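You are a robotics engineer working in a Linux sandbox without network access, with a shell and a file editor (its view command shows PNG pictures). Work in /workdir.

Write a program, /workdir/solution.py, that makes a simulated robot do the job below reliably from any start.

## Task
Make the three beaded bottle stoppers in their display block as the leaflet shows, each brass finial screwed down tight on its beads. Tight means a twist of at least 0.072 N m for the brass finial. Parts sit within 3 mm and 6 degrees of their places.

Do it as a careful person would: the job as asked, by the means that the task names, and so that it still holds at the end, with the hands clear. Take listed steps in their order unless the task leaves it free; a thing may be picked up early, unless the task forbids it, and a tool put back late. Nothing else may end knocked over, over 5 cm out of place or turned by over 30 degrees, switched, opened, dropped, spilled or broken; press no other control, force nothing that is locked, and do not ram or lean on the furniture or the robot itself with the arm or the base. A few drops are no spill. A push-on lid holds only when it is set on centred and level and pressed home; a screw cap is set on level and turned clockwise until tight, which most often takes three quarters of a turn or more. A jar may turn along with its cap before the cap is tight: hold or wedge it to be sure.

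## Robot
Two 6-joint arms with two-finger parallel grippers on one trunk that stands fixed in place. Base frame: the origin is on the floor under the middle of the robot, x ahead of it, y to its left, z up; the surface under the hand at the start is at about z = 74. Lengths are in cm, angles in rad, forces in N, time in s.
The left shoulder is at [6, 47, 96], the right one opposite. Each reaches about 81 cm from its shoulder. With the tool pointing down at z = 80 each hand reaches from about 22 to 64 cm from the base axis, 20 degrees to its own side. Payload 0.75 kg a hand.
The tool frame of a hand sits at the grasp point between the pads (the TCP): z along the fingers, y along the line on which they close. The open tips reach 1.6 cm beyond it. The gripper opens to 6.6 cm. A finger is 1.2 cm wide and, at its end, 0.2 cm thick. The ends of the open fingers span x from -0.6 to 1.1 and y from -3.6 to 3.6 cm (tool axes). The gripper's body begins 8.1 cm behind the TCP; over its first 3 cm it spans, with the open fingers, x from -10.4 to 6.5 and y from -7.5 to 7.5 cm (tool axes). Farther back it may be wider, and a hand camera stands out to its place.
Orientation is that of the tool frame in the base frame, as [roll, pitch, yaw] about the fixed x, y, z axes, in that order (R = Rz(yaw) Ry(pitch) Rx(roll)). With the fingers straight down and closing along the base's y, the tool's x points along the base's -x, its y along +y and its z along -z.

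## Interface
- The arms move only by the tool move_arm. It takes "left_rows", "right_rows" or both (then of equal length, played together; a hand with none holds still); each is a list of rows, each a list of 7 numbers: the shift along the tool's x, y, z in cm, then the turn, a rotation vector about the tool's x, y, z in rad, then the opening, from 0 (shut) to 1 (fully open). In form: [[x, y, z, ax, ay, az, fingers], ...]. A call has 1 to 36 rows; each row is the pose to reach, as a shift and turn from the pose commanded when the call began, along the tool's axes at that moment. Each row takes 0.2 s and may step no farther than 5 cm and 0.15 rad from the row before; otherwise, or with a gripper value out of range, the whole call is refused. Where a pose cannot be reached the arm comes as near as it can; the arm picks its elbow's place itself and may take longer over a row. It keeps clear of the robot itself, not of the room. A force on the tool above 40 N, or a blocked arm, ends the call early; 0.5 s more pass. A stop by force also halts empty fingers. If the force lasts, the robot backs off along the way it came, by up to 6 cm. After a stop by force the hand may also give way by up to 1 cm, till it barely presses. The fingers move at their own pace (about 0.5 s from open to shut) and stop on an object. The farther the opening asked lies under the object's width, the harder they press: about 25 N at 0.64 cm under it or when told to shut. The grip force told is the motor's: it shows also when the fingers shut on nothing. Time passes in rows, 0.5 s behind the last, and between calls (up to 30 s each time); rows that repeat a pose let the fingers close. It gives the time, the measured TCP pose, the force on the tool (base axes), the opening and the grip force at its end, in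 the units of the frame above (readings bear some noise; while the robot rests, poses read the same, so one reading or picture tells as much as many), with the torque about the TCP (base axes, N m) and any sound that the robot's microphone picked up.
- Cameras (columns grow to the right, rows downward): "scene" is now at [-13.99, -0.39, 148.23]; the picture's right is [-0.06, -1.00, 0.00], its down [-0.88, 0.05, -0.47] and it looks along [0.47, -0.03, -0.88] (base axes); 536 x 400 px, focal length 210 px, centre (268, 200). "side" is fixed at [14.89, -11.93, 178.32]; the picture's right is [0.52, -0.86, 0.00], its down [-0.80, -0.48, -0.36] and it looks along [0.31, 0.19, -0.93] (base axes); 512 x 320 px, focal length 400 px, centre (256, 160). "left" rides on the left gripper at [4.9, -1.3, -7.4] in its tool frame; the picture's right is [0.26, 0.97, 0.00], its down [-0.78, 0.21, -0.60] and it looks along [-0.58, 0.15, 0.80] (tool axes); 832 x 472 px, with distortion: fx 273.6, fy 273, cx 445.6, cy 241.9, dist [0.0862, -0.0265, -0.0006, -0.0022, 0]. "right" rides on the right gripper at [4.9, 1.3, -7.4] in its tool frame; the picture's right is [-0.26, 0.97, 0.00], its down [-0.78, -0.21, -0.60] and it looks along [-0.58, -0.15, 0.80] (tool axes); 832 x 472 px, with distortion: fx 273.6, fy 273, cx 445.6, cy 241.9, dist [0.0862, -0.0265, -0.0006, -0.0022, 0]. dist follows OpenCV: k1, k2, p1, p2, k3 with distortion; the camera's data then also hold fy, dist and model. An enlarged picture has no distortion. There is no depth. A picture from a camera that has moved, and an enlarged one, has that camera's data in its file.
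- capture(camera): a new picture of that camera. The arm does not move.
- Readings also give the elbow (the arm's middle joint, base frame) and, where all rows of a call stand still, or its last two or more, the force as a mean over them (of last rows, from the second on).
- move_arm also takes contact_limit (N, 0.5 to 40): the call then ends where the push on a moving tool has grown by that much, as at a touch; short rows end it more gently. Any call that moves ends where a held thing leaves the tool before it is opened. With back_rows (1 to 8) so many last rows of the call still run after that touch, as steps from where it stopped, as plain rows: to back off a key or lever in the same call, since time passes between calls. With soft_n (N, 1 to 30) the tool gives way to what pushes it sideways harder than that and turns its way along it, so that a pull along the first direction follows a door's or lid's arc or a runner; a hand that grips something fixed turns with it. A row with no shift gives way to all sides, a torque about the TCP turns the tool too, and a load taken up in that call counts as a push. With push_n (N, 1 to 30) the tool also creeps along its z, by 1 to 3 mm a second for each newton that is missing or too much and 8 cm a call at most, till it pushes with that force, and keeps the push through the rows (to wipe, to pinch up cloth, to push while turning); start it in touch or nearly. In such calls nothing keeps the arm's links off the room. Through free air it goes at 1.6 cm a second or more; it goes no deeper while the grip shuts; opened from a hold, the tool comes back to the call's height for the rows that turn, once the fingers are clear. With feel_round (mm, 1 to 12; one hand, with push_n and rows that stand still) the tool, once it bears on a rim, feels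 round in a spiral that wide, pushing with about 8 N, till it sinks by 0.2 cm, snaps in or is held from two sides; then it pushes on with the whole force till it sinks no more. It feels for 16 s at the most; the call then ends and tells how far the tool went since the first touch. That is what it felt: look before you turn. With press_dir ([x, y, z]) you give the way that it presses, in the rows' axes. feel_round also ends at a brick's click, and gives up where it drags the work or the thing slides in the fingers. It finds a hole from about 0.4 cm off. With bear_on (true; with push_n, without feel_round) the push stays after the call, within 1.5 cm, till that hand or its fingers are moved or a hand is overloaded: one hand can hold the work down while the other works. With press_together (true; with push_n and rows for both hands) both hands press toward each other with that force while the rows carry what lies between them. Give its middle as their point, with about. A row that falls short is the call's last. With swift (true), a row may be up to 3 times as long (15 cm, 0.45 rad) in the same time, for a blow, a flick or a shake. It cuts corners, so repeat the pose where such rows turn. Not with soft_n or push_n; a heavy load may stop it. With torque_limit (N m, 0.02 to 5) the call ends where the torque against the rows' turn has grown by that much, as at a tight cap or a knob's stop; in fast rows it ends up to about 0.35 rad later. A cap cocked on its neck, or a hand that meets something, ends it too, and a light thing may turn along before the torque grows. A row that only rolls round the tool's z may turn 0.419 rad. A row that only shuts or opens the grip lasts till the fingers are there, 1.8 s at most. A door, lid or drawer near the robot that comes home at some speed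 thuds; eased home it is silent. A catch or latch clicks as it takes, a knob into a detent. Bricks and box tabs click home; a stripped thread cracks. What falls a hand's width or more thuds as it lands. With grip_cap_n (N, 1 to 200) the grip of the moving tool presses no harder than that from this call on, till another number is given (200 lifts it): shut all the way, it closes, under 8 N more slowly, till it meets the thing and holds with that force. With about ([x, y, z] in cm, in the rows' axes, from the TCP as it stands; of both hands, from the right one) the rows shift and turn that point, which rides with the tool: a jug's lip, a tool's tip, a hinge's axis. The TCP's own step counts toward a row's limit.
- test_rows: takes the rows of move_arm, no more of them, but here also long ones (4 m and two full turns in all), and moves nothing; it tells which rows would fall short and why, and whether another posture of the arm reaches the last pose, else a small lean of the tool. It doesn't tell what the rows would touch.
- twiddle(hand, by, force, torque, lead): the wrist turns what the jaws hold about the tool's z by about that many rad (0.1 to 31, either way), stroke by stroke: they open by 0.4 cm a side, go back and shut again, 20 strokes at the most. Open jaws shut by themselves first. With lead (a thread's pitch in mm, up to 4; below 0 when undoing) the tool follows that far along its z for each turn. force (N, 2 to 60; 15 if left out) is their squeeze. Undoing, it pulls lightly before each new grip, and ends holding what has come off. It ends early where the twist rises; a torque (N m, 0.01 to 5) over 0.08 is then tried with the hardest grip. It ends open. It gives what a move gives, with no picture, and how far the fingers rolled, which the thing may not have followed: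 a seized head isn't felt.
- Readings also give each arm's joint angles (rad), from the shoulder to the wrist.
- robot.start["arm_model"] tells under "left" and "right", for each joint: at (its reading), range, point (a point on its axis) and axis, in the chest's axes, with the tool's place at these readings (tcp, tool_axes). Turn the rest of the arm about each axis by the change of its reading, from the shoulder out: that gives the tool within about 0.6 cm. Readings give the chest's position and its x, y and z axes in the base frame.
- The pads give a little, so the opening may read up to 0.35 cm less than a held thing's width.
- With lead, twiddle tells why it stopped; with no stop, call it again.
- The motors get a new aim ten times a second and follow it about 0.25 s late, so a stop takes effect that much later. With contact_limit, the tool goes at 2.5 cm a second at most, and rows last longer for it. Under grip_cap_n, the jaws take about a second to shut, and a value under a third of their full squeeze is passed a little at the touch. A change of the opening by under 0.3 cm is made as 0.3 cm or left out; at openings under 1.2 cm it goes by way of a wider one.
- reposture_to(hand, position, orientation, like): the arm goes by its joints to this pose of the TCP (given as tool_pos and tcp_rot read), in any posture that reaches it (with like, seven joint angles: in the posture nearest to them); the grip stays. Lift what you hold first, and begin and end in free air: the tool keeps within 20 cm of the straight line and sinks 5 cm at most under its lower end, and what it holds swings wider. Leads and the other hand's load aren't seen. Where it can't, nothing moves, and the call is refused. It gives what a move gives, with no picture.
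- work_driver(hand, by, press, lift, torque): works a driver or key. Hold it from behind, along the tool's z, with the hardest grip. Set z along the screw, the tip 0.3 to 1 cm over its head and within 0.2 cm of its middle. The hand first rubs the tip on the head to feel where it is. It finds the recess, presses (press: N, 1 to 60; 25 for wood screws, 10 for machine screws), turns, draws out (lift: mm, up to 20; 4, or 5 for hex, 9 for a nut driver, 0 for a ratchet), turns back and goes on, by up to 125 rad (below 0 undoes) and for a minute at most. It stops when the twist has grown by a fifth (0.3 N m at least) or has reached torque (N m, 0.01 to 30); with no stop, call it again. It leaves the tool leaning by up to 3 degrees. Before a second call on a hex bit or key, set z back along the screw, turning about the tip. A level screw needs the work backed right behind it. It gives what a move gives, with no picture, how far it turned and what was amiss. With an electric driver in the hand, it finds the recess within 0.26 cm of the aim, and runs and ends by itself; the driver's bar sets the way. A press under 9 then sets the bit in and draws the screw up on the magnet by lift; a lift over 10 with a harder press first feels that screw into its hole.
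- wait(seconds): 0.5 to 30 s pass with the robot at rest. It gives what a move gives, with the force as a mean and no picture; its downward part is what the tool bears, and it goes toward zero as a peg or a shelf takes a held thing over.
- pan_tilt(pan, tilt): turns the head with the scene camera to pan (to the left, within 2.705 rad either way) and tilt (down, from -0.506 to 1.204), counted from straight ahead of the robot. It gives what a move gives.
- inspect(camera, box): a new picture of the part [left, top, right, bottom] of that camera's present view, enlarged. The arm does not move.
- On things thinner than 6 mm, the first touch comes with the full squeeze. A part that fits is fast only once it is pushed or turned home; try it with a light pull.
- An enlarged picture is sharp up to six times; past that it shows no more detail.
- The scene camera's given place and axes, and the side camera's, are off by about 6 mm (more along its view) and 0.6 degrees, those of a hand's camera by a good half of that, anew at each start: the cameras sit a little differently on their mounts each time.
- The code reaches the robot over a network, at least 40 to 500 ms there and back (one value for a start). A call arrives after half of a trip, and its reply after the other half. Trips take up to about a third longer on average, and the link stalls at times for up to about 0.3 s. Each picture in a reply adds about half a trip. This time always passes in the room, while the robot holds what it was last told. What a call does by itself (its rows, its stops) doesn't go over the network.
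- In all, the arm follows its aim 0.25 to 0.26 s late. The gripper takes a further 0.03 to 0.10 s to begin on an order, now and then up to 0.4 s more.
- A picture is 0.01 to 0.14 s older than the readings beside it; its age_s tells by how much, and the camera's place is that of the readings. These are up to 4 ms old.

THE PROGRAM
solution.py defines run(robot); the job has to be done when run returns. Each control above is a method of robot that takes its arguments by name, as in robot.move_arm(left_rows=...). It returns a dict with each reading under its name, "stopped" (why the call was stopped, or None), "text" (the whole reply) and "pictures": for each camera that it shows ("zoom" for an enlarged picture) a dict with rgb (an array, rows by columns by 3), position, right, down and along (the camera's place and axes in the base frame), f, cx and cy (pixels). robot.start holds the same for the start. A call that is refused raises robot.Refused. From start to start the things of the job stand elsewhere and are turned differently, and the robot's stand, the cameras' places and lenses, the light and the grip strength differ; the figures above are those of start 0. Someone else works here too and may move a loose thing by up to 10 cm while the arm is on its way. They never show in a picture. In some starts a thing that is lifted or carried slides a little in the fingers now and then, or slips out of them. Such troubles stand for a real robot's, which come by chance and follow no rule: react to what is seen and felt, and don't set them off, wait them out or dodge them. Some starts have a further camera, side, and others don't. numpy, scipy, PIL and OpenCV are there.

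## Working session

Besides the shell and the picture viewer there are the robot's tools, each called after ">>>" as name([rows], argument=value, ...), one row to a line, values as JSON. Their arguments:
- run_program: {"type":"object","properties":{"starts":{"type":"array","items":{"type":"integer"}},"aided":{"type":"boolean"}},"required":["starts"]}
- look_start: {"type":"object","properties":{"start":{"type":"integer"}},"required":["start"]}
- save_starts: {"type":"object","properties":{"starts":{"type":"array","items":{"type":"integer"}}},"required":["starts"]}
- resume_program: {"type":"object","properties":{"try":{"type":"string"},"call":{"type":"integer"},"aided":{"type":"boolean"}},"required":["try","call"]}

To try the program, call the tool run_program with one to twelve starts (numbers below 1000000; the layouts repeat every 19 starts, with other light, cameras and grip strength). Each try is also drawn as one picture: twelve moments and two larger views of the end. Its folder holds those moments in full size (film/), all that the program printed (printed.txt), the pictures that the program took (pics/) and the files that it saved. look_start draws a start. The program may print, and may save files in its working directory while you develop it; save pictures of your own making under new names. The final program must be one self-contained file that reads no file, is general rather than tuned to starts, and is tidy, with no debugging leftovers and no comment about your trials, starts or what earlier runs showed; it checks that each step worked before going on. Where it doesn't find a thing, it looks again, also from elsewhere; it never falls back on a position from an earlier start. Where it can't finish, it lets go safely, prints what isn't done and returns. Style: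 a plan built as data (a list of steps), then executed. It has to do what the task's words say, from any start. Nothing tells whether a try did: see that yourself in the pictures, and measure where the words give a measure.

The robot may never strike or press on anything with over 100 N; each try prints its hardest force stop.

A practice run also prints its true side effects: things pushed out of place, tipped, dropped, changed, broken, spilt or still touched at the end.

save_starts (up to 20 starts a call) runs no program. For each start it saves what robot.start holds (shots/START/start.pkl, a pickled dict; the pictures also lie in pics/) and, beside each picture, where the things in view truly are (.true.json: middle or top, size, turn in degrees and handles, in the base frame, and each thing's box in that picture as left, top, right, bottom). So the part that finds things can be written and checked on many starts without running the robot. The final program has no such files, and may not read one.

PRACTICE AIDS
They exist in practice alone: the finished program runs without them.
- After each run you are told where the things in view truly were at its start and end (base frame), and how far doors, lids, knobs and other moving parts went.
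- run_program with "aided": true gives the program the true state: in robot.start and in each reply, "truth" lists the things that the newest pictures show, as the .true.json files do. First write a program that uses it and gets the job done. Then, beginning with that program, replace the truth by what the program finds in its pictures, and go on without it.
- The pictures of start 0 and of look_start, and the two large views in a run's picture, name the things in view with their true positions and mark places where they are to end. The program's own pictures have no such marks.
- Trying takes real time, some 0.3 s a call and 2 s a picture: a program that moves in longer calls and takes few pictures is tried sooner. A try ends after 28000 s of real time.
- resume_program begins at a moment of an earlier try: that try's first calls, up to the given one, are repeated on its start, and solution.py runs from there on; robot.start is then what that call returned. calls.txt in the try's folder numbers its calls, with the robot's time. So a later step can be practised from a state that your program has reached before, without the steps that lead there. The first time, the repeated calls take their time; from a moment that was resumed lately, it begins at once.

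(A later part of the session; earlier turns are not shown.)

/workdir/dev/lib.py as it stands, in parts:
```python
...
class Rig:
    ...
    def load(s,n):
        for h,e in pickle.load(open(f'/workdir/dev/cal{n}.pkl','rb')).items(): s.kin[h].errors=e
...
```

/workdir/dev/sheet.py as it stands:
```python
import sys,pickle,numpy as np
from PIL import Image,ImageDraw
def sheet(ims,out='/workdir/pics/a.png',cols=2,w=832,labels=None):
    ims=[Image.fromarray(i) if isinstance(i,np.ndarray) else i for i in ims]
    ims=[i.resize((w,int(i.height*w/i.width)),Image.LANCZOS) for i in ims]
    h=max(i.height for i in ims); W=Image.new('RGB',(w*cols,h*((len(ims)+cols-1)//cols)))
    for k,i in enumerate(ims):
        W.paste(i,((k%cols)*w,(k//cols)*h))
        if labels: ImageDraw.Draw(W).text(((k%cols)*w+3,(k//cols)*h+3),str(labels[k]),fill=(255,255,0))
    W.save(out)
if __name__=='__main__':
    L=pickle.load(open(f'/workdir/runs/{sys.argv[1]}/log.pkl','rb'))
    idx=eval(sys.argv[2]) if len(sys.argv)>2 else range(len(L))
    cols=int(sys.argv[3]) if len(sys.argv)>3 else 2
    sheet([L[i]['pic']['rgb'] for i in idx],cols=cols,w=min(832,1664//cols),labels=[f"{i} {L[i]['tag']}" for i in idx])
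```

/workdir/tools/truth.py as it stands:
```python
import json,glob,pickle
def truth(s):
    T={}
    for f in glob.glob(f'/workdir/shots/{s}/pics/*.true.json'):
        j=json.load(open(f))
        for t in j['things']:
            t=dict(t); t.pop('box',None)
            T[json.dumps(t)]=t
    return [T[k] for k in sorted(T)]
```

View /workdir/pics/a.png

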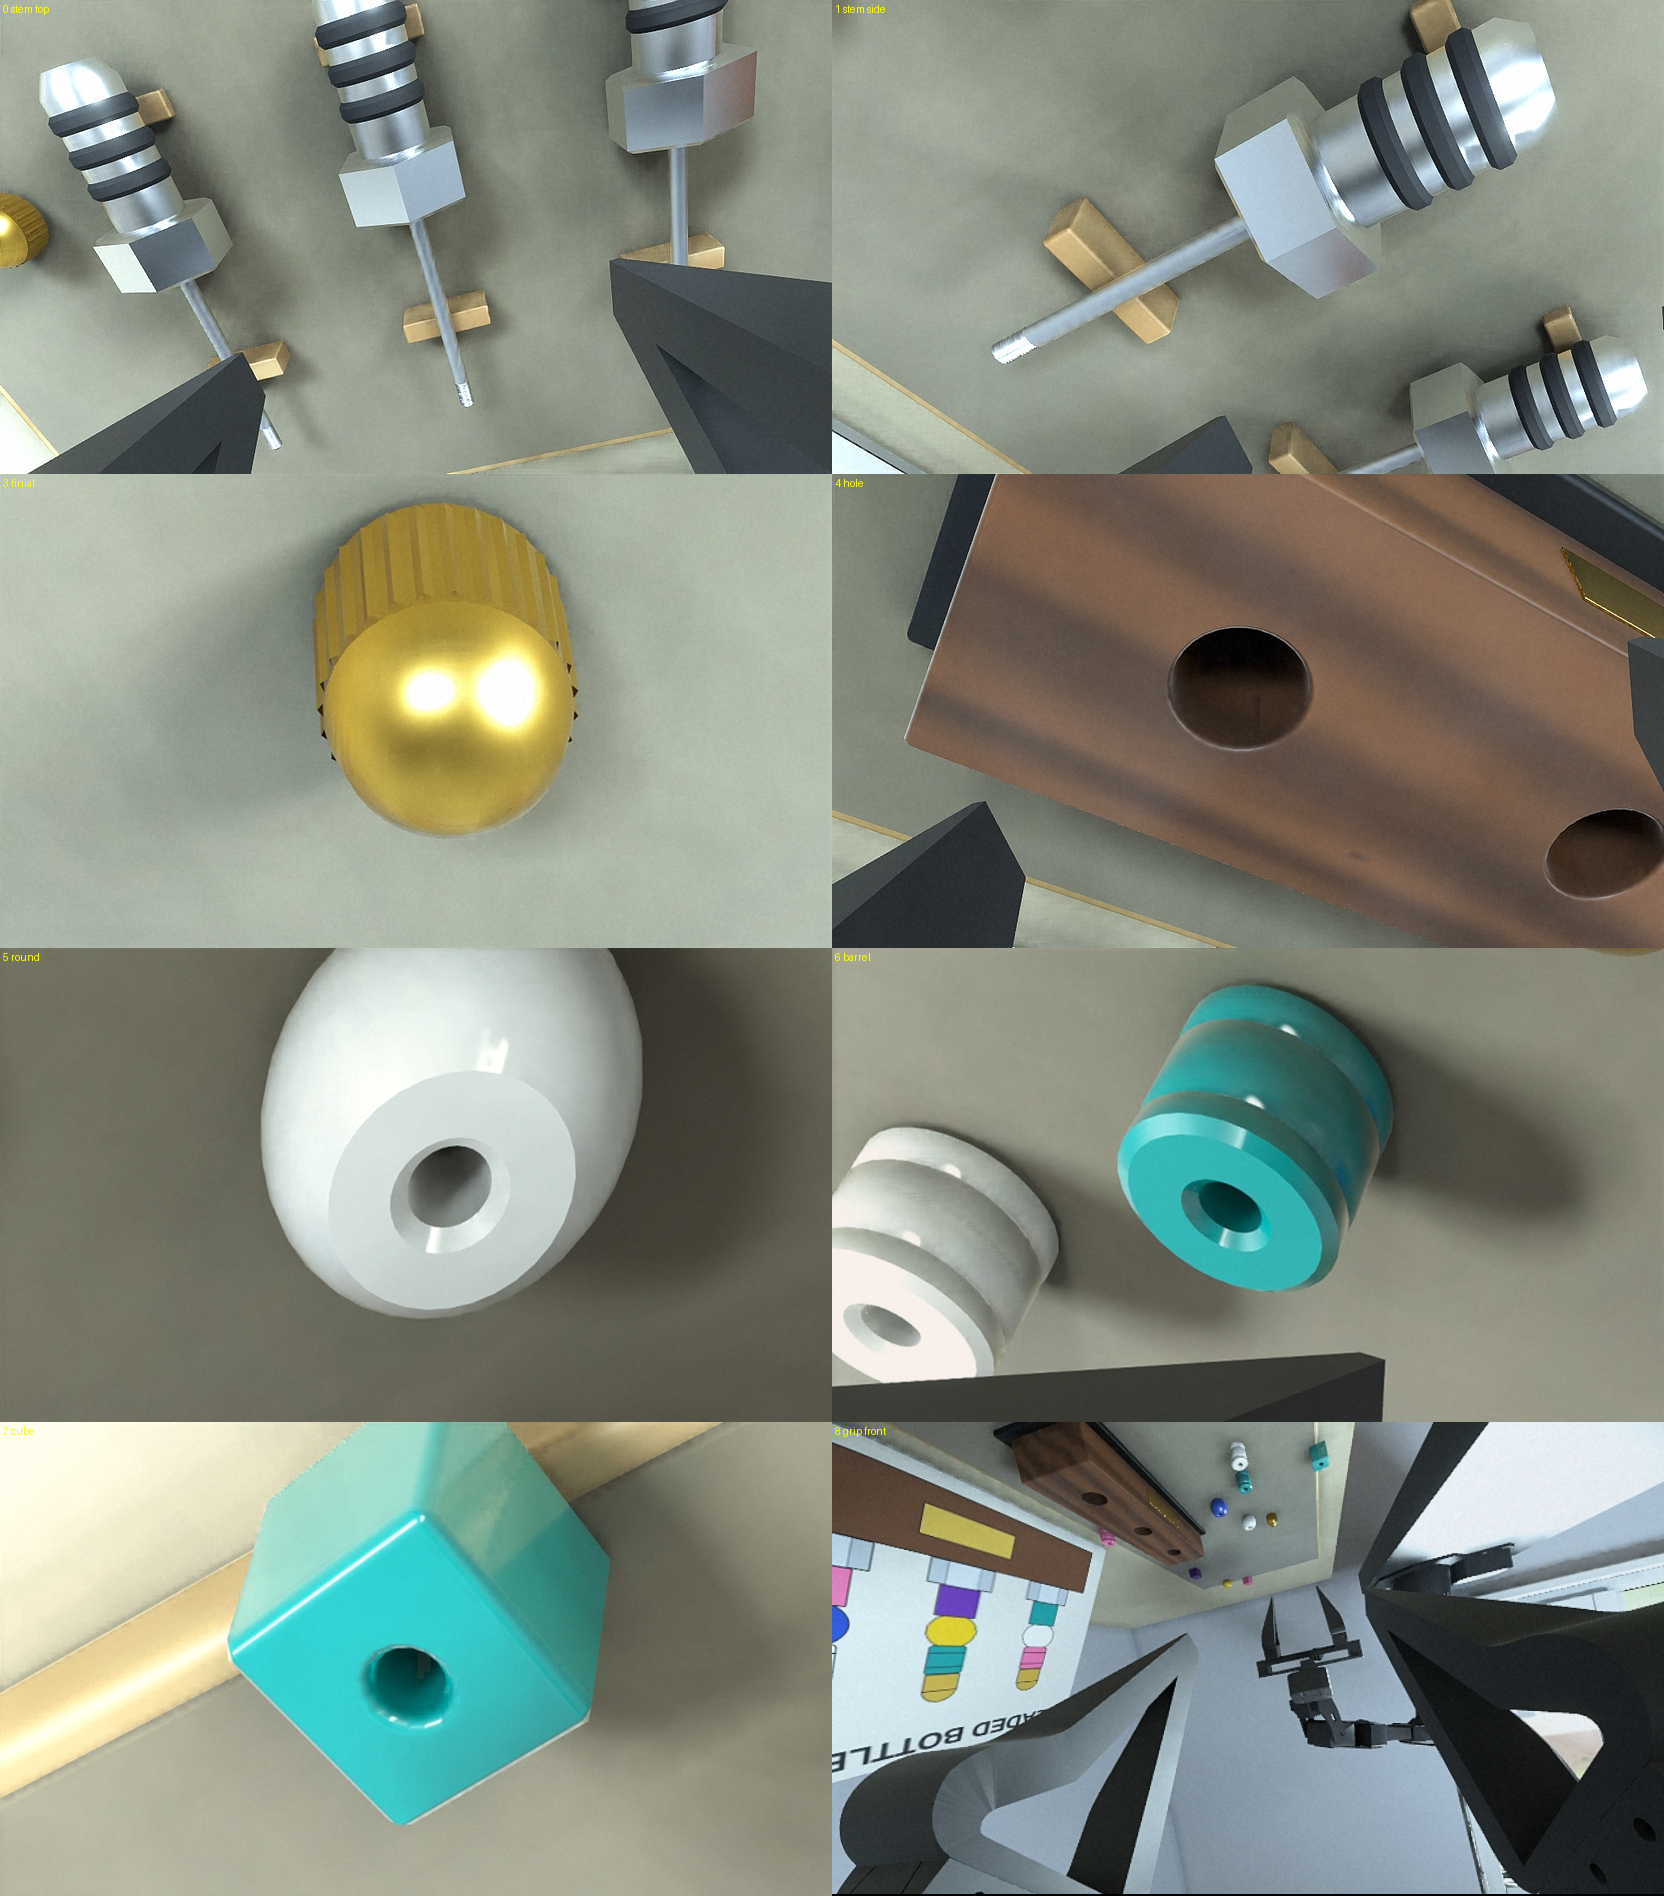

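```bash
cd /workdir; python3 dev/sheet.py 006_start3 "[9,10,11,12]" 2; python3 - <<'E'
import pickle,numpy as np
L=pickle.load(open('/workdir/runs/006_start3/log.pkl','rb'))
for i in (8,9,10,11,12):
    l=L[i]; print(i,l['tag'],l['cam'],{k:v for k,v in l['pic'].items() if k!='rgb'}, l['read']['left_tool_pos'],l['read']['left_tcp_rot'],l['read']['left_opening'],l['read']['right_opening'])
import sys; sys.path.insert(0,'tools')
from truth import truth
for s in (0,1,17):
    print(s)
    for t in truth(s): print('  ',t)
E
```

```text
8 grip front right {'position': array([ 34.33, -31.18,  98.37]), 'right': array([-0.9656,  0.1535,  0.2102]), 'down': array([ 0.2023, -0.0658,  0.9772]), 'along': array([0.1639, 0.9859, 0.0325]), 'f': 273.6, 'cx': 445.6, 'cy': 241.9, 'fy': 273.0, 'dist': array([ 0.0862, -0.0265, -0.0006, -0.0022,  0.    ]), 'model': 'radial', 'age_s': 0.036} [35.79, 9.54, 90.48] [-3.135, 0.04, 1.562] 6.6 6.6
9 grip side right {'position': array([ 34.41, -31.16,  98.42]), 'right': array([-0.9659,  0.1531,  0.209 ]), 'down': array([ 0.2008, -0.0671,  0.9773]), 'along': array([0.1636, 0.9859, 0.0341]), 'f': 273.6, 'cx': 445.6, 'cy': 241.9, 'fy': 273.0, 'dist': array([ 0.0862, -0.0265, -0.0006, -0.0022,  0.    ]), 'model': 'radial', 'age_s': 0.042} [35.86, 9.52, 90.45] [-3.101, -0.005, 3.127] 6.6 6.6
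10 grip side 2 right {'position': array([ 34.46, -31.17,  98.43]), 'right': array([-0.9668,  0.1503,  0.2065]), 'down': array([ 0.1985, -0.0667,  0.9778]), 'along': array([0.1608, 0.9864, 0.0347]), 'f': 273.6, 'cx': 445.6, 'cy': 241.9, 'fy': 273.0, 'dist': array([ 0.0862, -0.0265, -0.0006, -0.0022,  0.    ]), 'model': 'radial', 'age_s': 0.021} [35.86, 9.52, 90.45] [-3.101, -0.005, 3.127] 2.03 6.6
11 own 2 left {'position': array([30.99,  8.63, 97.95]), 'right': array([-0.2411,  0.9697, -0.0381]), 'down': array([0.7823, 0.2174, 0.5837]), 'along': array([ 0.5743,  0.1109, -0.8111]), 'f': 273.6, 'cx': 445.6, 'cy': 241.9, 'fy': 273.0, 'dist': array([ 0.0862, -0.0265, -0.0006, -0.0022,  0.    ]), 'model': 'radial', 'age_s': 0.034} [35.86, 9.52, 90.45] [-3.101, -0.005, 3.127] 2.03 6.6
12 grip front 2 right {'position': array([ 34.51, -31.18,  98.44]), 'right': array([-0.967 ,  0.1504,  0.206 ]), 'down': array([ 0.1978, -0.0677,  0.9779]), 'along': array([0.161 , 0.9864, 0.0357]), 'f': 273.6, 'cx': 445.6, 'cy': 241.9, 'fy': 273.0, 'dist': array([ 0.0862, -0.0265, -0.0006, -0.0022,  0.    ]), 'model': 'radial', 'age_s': 0.026} [35.89, 9.5, 90.44] [-3.136, 0.04, 1.564] 2.03 6.6
0
   {'name': 'blue round bead', 'centre': [38.1, 13.8, 76.1], 'size': [2.3, 2.3, 1.8], 'yaw': 145.0, 'tilt': 0, 'foot_top_z': [75.2, 77.0]}
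   {'name': 'brass finial', 'centre': [30.5, -6.0, 76.1], 'size': [1.6, 1.6, 1.7], 'yaw': 142.0, 'tilt': 0, 'foot_top_z': [75.2, 76.9]}
   {'name': 'brass finial', 'centre': [42.0, -17.7, 76.1], 'size': [1.6, 1.6, 1.7], 'yaw': -150.0, 'tilt': 0, 'foot_top_z': [75.2, 76.9]}
   {'name': 'brass finial', 'centre': [57.3, -13.5, 76.1], 'size': [1.6, 1.6, 1.7], 'yaw': 31.0, 'tilt': 0, 'foot_top_z': [75.2, 76.9]}
   {'name': 'display block', 'centre': [52.0, 1.0, 77.3], 'size': [23.2, 8.0, 4.2], 'yaw': -90.0, 'tilt': 0, 'foot_top_z': [75.2, 79.4]}
   {'name': 'pink barrel bead', 'centre': [55.5, 20.2, 76.1], 'size': [1.8, 1.8, 1.8], 'yaw': 124.0, 'tilt': 0, 'foot_top_z': [75.2, 77.0]}
   {'name': 'pink cube bead', 'centre': [27.6, 13.9, 74.9], 'size': [1.9, 1.9, 1.8], 'yaw': -50.0, 'tilt': 90, 'foot_top_z': [74.0, 75.9]}
   {'name': 'purple cube bead', 'centre': [40.5, 1.8, 76.1], 'size': [1.9, 1.9, 1.8], 'yaw': -173.0, 'tilt': 0, 'foot_top_z': [75.2, 77.0]}
   {'name': 'stopper stem', 'centre': [52.1, -18.0, 76.5], 'size': [3.0, 2.6, 10.7], 'yaw': -90.0, 'tilt': 90, 'foot_top_z': [75.2, 77.8]}
   {'name': 'stopper stem', 'centre': [52.1, -24.2, 76.5], 'size': [3.0, 2.6, 10.7], 'yaw': -90.0, 'tilt': 90, 'foot_top_z': [75.2, 77.8]}
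   {'name': 'stopper stem', 'centre': [52.1, -30.4, 76.5], 'size': [3.0, 2.6, 10.7], 'yaw': -90.0, 'tilt': 90, 'foot_top_z': [75.2, 77.8]}
   {'name': 'teal barrel bead', 'centre': [46.0, 31.0, 76.1], 'size': [1.8, 1.8, 1.8], 'yaw': 95.0, 'tilt': 0, 'foot_top_z': [75.2, 77.0]}
   {'name': 'teal cube bead', 'centre': [32.1, 32.4, 76.1], 'size': [1.9, 1.9, 1.8], 'yaw': 151.0, 'tilt': 0, 'foot_top_z': [75.2, 77.0]}
   {'name': 'white barrel bead', 'centre': [27.6, 35.5, 74.8], 'size': [1.8, 1.8, 1.8], 'yaw': 45.0, 'tilt': 90, 'foot_top_z': [73.7, 76.0]}
   {'name': 'white round bead', 'centre': [39.4, 18.5, 76.1], 'size': [2.3, 2.3, 1.8], 'yaw': -56.0, 'tilt': 0, 'foot_top_z': [75.2, 77.0]}
   {'name': 'yellow round bead', 'centre': [57.6, 32.7, 76.1], 'size': [2.3, 2.3, 1.8], 'yaw': 2.0, 'tilt': 0, 'foot_top_z': [75.2, 77.0]}
1
   {'name': 'blue round bead', 'centre': [28.6, 53.3, 75.1], 'size': [2.3, 2.3, 1.8], 'yaw': 125.0, 'tilt': 125, 'foot_top_z': [73.3, 76.8]}
   {'name': 'brass finial', 'centre': [29.6, 12.0, 76.1], 'size': [1.6, 1.6, 1.7], 'yaw': 93.0, 'tilt': 0, 'foot_top_z': [75.2, 76.9]}
   {'name': 'brass finial', 'centre': [41.4, 6.2, 76.1], 'size': [1.6, 1.6, 1.7], 'yaw': 14.0, 'tilt': 0, 'foot_top_z': [75.2, 76.9]}
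   {'name': 'brass finial', 'centre': [54.1, -25.9, 76.1], 'size': [1.6, 1.6, 1.7], 'yaw': 45.0, 'tilt': 0, 'foot_top_z': [75.2, 76.9]}
   {'name': 'display block', 'centre': [52.0, 11.0, 77.3], 'size': [23.2, 8.0, 4.2], 'yaw': -90.0, 'tilt': 0, 'foot_top_z': [75.2, 79.4]}
   {'name': 'pink barrel bead', 'centre': [35.1, 13.1, 76.1], 'size': [1.8, 1.8, 1.8], 'yaw': -33.0, 'tilt': 0, 'foot_top_z': [75.2, 77.0]}
   {'name': 'pink cube bead', 'centre': [60.4, 30.2, 76.1], 'size': [1.9, 1.9, 1.8], 'yaw': 26.0, 'tilt': 0, 'foot_top_z': [75.2, 77.0]}
   {'name': 'purple cube bead', 'centre': [51.5, 27.2, 76.1], 'size': [1.9, 1.9, 1.8], 'yaw': -86.0, 'tilt': 0, 'foot_top_z': [75.2, 77.0]}
   {'name': 'stopper stem', 'centre': [52.1, -14.2, 76.5], 'size': [3.0, 2.6, 10.7], 'yaw': -90.0, 'tilt': 90, 'foot_top_z': [75.2, 77.8]}
   {'name': 'stopper stem', 'centre': [52.1, -20.4, 76.5], 'size': [3.0, 2.6, 10.7], 'yaw': -90.0, 'tilt': 90, 'foot_top_z': [75.2, 77.8]}
   {'name': 'stopper stem', 'centre': [52.1, -8.0, 76.5], 'size': [3.0, 2.6, 10.7], 'yaw': -90.0, 'tilt': 90, 'foot_top_z': [75.2, 77.8]}
   {'name': 'teal barrel bead', 'centre': [48.5, 46.5, 76.1], 'size': [1.8, 1.8, 1.8], 'yaw': -120.0, 'tilt': 0, 'foot_top_z': [75.2, 77.0]}
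   {'name': 'teal cube bead', 'centre': [55.6, 47.0, 76.1], 'size': [1.9, 1.9, 1.8], 'yaw': 34.0, 'tilt': 0, 'foot_top_z': [75.2, 77.0]}
   {'name': 'white barrel bead', 'centre': [50.4, 33.8, 76.1], 'size': [1.8, 1.8, 1.8], 'yaw': 13.0, 'tilt': 0, 'foot_top_z': [75.2, 77.0]}
   {'name': 'white round bead', 'centre': [43.2, 46.3, 76.1], 'size': [2.3, 2.3, 1.8], 'yaw': -75.0, 'tilt': 0, 'foot_top_z': [75.2, 77.0]}
   {'name': 'yellow round bead', 'centre': [59.0, 10.7, 76.1], 'size': [2.3, 2.3, 1.8], 'yaw': -2.0, 'tilt': 0, 'foot_top_z': [75.2, 77.0]}
17
   {'name': 'beige project board', 'centre': [45.5, 1.0, 75.1], 'size': [80.0, 32.0, 2.3], 'yaw': -90.0, 'tilt': 0, 'foot_top_z': [74.0, 76.3]}
   {'name': 'blue round bead', 'centre': [60.1, 17.7, 76.1], 'size': [2.3, 2.3, 1.8], 'yaw': -140.0, 'tilt': 0, 'foot_top_z': [75.2, 77.0]}
   {'name': 'brass finial', 'centre': [43.0, -35.6, 76.1], 'size': [1.6, 1.6, 1.7], 'yaw': -46.0, 'tilt': 0, 'foot_top_z': [75.2, 76.9]}
   {'name': 'brass finial', 'centre': [46.1, -39.9, 74.8], 'size': [1.6, 1.6, 1.7], 'yaw': -170.0, 'tilt': 88, 'foot_top_z': [73.7, 75.8]}
   {'name': 'brass finial', 'centre': [54.7, -35.6, 76.1], 'size': [1.6, 1.6, 1.7], 'yaw': -5.0, 'tilt': 0, 'foot_top_z': [75.2, 76.9]}
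   {'name': 'pink barrel bead', 'centre': [45.8, 36.4, 76.1], 'size': [1.8, 1.8, 1.8], 'yaw': -26.0, 'tilt': 0, 'foot_top_z': [75.2, 77.0]}
   {'name': 'pink cube bead', 'centre': [42.2, 9.1, 76.1], 'size': [1.9, 1.9, 1.8], 'yaw': -23.0, 'tilt': 0, 'foot_top_z': [75.2, 77.0]}
   {'name': 'purple cube bead', 'centre': [47.9, 29.0, 76.1], 'size': [1.9, 1.9, 1.8], 'yaw': -89.0, 'tilt': 0, 'foot_top_z': [75.2, 77.0]}
   {'name': 'stopper stem', 'centre': [52.1, -18.0, 76.5], 'size': [3.0, 2.6, 10.7], 'yaw': -90.0, 'tilt': 90, 'foot_top_z': [75.2, 77.8]}
   {'name': 'stopper stem', 'centre': [52.1, -24.2, 76.5], 'size': [3.0, 2.6, 10.7], 'yaw': -90.0, 'tilt': 90, 'foot_top_z': [75.2, 77.8]}
   {'name': 'stopper stem', 'centre': [52.1, -30.4, 76.5], 'size': [3.0, 2.6, 10.7], 'yaw': -90.0, 'tilt': 90, 'foot_top_z': [75.2, 77.8]}
   {'name': 'teal barrel bead', 'centre': [31.8, 12.9, 76.1], 'size': [1.8, 1.8, 1.8], 'yaw': 126.0, 'tilt': 0, 'foot_top_z': [75.2, 77.0]}
   {'name': 'teal cube bead', 'centre': [29.8, 6.7, 76.1], 'size': [1.9, 1.9, 1.8], 'yaw': -155.0, 'tilt': 0, 'foot_top_z': [75.2, 77.0]}
   {'name': 'white barrel bead', 'centre': [53.4, 39.0, 76.1], 'size': [1.8, 1.8, 1.8], 'yaw': -145.0, 'tilt': 0, 'foot_top_z': [75.2, 77.0]}
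   {'name': 'white round bead', 'centre': [60.7, 33.8, 76.1], 'size': [2.3, 2.3, 1.8], 'yaw': 5.0, 'tilt': 0, 'foot_top_z': [75.2, 77.0]}
   {'name': 'yellow round bead', 'centre': [35.1, 16.9, 76.1], 'size': [2.3, 2.3, 1.8], 'yaw': -22.0, 'tilt': 0, 'foot_top_z': [75.2, 77.0]}
```

View /workdir/pics/a.png

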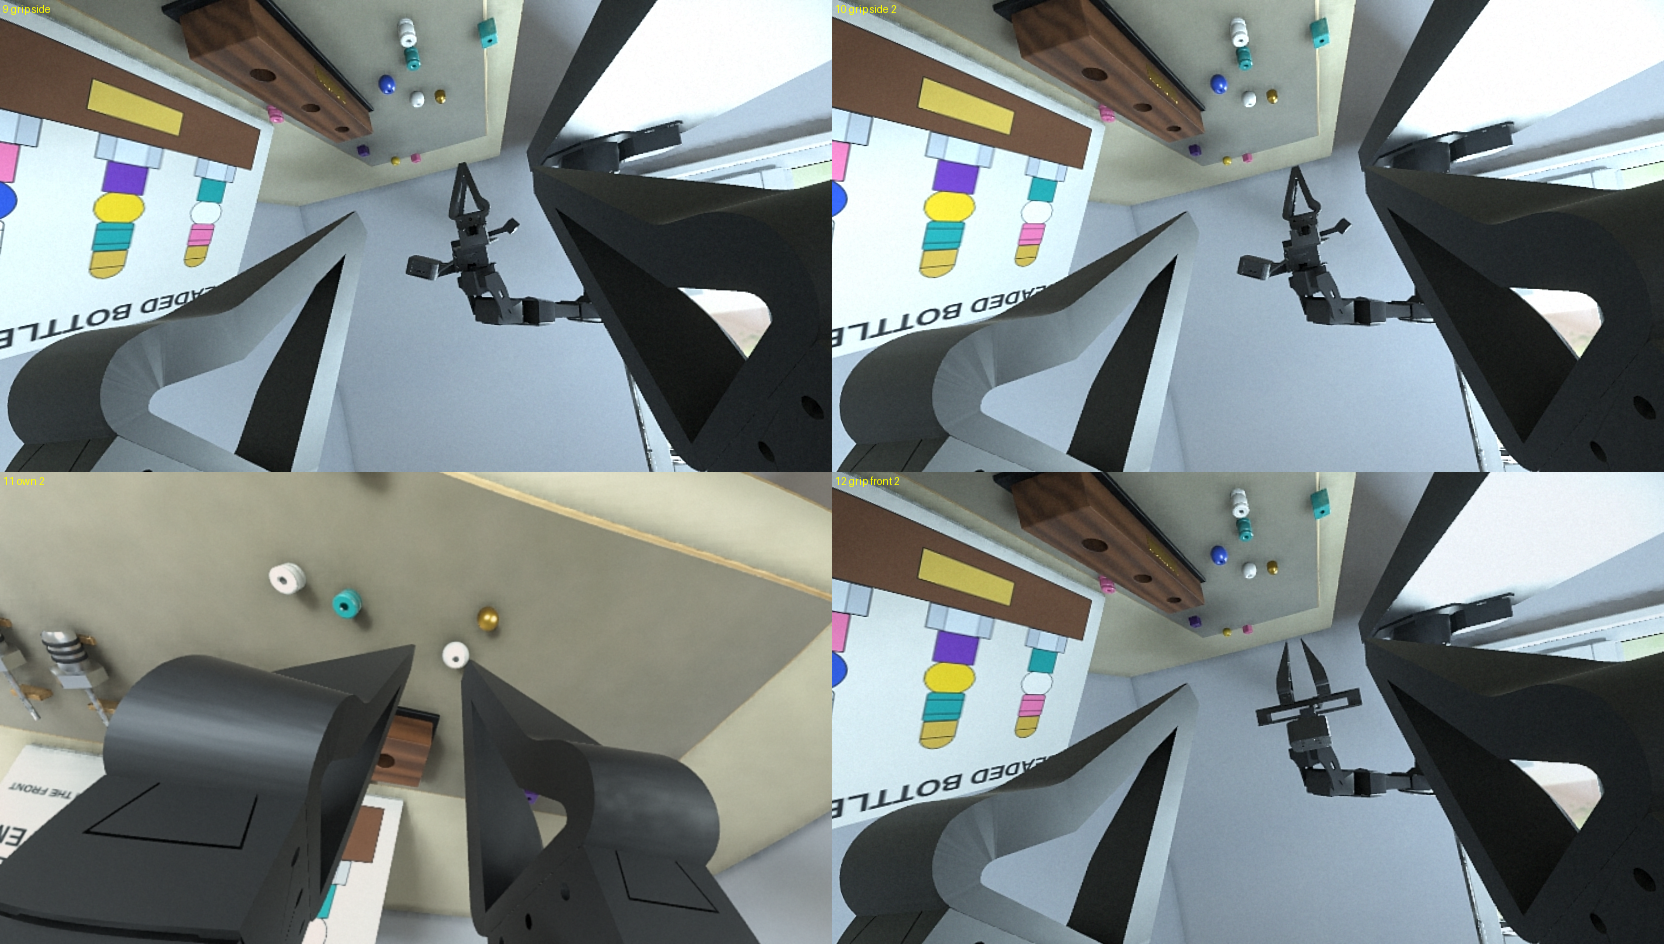

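```bash
cd /workdir; python3 - <<'E'
import sys,numpy as np; sys.path.insert(0,'tools')
from truth import truth
for s in range(19):
    T=truth(s); b=[t for t in T if 'block' in t['name']]
    st=[t for t in T if 'stem' in t['name']]
    bx,by=(b[0]['centre'][:2] if b else (st[0]['centre'][0]-.1,max(t['centre'][1] for t in st)+19))
    print(s,(bx,by),len(T),[ (t['name'],t['centre'],t['size']) for t in T if not any(k in t['name'] for k in('bead','finial','stem','block','board'))])
    for t in T:
        if 'bead' in t['name'] or 'finial' in t['name']:
            x,y,z=t['centre']; ex=abs(x-bx+6.5)-16; ey=abs(y-by)-40
            if t['tilt'] or z<76 or max(ex,ey)>-0.9 or (x>bx+3 and abs(y-by)<14): print('     ',t['name'],t['centre'],t['yaw'],t['tilt'],'edge %.1f %.1f'%(ex,ey))
E
python3 dev/sheet.py 005_start10 "[1,2,3,4,5,6,7,8,9,10,11,12]" 3
```

```text
0 (52.0, 1.0) 16 []
      pink cube bead [27.6, 13.9, 74.9] -50.0 90 edge 1.9 -27.1
      white barrel bead [27.6, 35.5, 74.8] 45.0 90 edge 1.9 -5.5
1 (52.0, 11.0) 16 []
      blue round bead [28.6, 53.3, 75.1] 125.0 125 edge 0.9 2.3
      brass finial [29.6, 12.0, 76.1] 93.0 0 edge -0.1 -39.0
      yellow round bead [59.0, 10.7, 76.1] -2.0 0 edge -2.5 -39.7
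2 (57.0, -4.0) 16 []
3 (52.0, 1.0) 16 []
      pink barrel bead [59.9, 5.6, 76.1] -135.0 0 edge -1.6 -35.4
      pink cube bead [48.7, 40.1, 76.1] 111.0 0 edge -12.8 -0.9
      teal cube bead [29.6, 3.2, 76.1] 7.0 0 edge -0.1 -37.8
4 (52.0, -4.0) 16 []
      white barrel bead [25.7, -3.5, 74.9] -150.0 180 edge 3.8 -39.5
      white round bead [30.8, 39.3, 74.9] 24.0 180 edge -1.3 3.3
5 (52.0, 1.0) 16 []
      brass finial [45.0, -40.3, 74.9] 172.0 0 edge -15.5 1.3
      brass finial [58.6, -9.6, 76.1] 148.0 0 edge -2.9 -29.4
      pink barrel bead [60.1, 11.7, 76.1] -32.0 0 edge -1.4 -29.3
      teal cube bead [41.1, 42.4, 74.9] -87.0 0 edge -11.6 1.4
      yellow round bead [60.0, 7.4, 76.1] -10.0 0 edge -1.5 -33.6
6 (57.0, -4.0) 15 []
      pink cube bead [58.7, 35.5, 76.1] -48.0 0 edge -7.8 -0.5
      purple cube bead [32.1, 13.0, 74.9] -3.0 90 edge 2.4 -23.0
      teal cube bead [34.9, 35.2, 76.1] 120.0 0 edge -0.4 -0.8
7 (52.0, 1.0) 16 []
      purple cube bead [29.6, 3.7, 76.1] 143.0 0 edge -0.1 -37.3
      teal barrel bead [51.1, 44.1, 74.8] 50.0 90 edge -10.4 3.1
8 (52.0, 1.0) 16 []
      brass finial [40.3, -38.8, 76.1] 45.0 0 edge -10.8 -0.2
      pink cube bead [60.3, -7.1, 76.1] 39.0 0 edge -1.2 -31.9
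      purple cube bead [30.1, 32.4, 76.1] -54.0 0 edge -0.6 -8.6
      teal barrel bead [27.9, 5.1, 74.8] -78.0 90 edge 1.6 -35.9
9 (47.0, -4.0) 16 []
      pink barrel bead [54.7, 7.0, 76.1] 147.0 0 edge -1.8 -29.0
      teal cube bead [44.1, 38.1, 74.9] -175.0 90 edge -12.4 2.1
      white barrel bead [31.1, 38.0, 74.8] 5.0 90 edge -6.6 2.0
10 (52.0, 1.0) 16 []
      pink barrel bead [30.1, 37.8, 76.1] -56.0 0 edge -0.6 -3.2
11 (52.0, 1.0) 16 []
      white barrel bead [61.4, 29.8, 76.1] -126.0 0 edge -0.1 -11.2
      yellow round bead [56.0, 40.8, 76.1] 151.0 0 edge -5.5 -0.2
12 (52.0, 21.0) 16 []
      pink cube bead [60.6, 17.0, 76.1] 166.0 0 edge -0.9 -36.0
      purple cube bead [43.8, 62.3, 74.9] 1.0 0 edge -14.3 1.3
      teal barrel bead [40.4, 62.4, 74.9] -21.0 0 edge -10.9 1.4
      teal cube bead [27.7, 28.8, 74.9] 49.0 90 edge 1.8 -32.2
      white barrel bead [60.8, 46.4, 76.1] 6.0 0 edge -0.7 -14.6
13 (57.0, -4.0) 16 []
      brass finial [34.8, -28.6, 76.1] -23.0 0 edge -0.3 -15.4
14 (47.0, -4.0) 16 []
15 (57.0, -4.0) 16 []
      pink barrel bead [37.8, 35.6, 76.1] -31.0 0 edge -3.3 -0.4
      teal barrel bead [54.9, 35.4, 76.1] -132.0 0 edge -11.6 -0.6
      teal cube bead [34.8, 13.2, 76.1] 69.0 0 edge -0.3 -22.8
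16 (52.0, 1.0) 16 []
      blue round bead [60.8, 25.3, 76.1] -56.0 0 edge -0.7 -15.7
      white barrel bead [30.3, 0.6, 76.1] -166.0 0 edge -0.8 -39.6
17 (52.0, 1.0) 16 []
      brass finial [46.1, -39.9, 74.8] -170.0 88 edge -15.4 0.9
      teal cube bead [29.8, 6.7, 76.1] -155.0 0 edge -0.3 -34.3
      white round bead [60.7, 33.8, 76.1] 5.0 0 edge -0.8 -7.2
18 (52.0, 1.0) 16 []
      teal cube bead [27.3, 15.4, 74.9] -65.0 90 edge 2.2 -25.6
```

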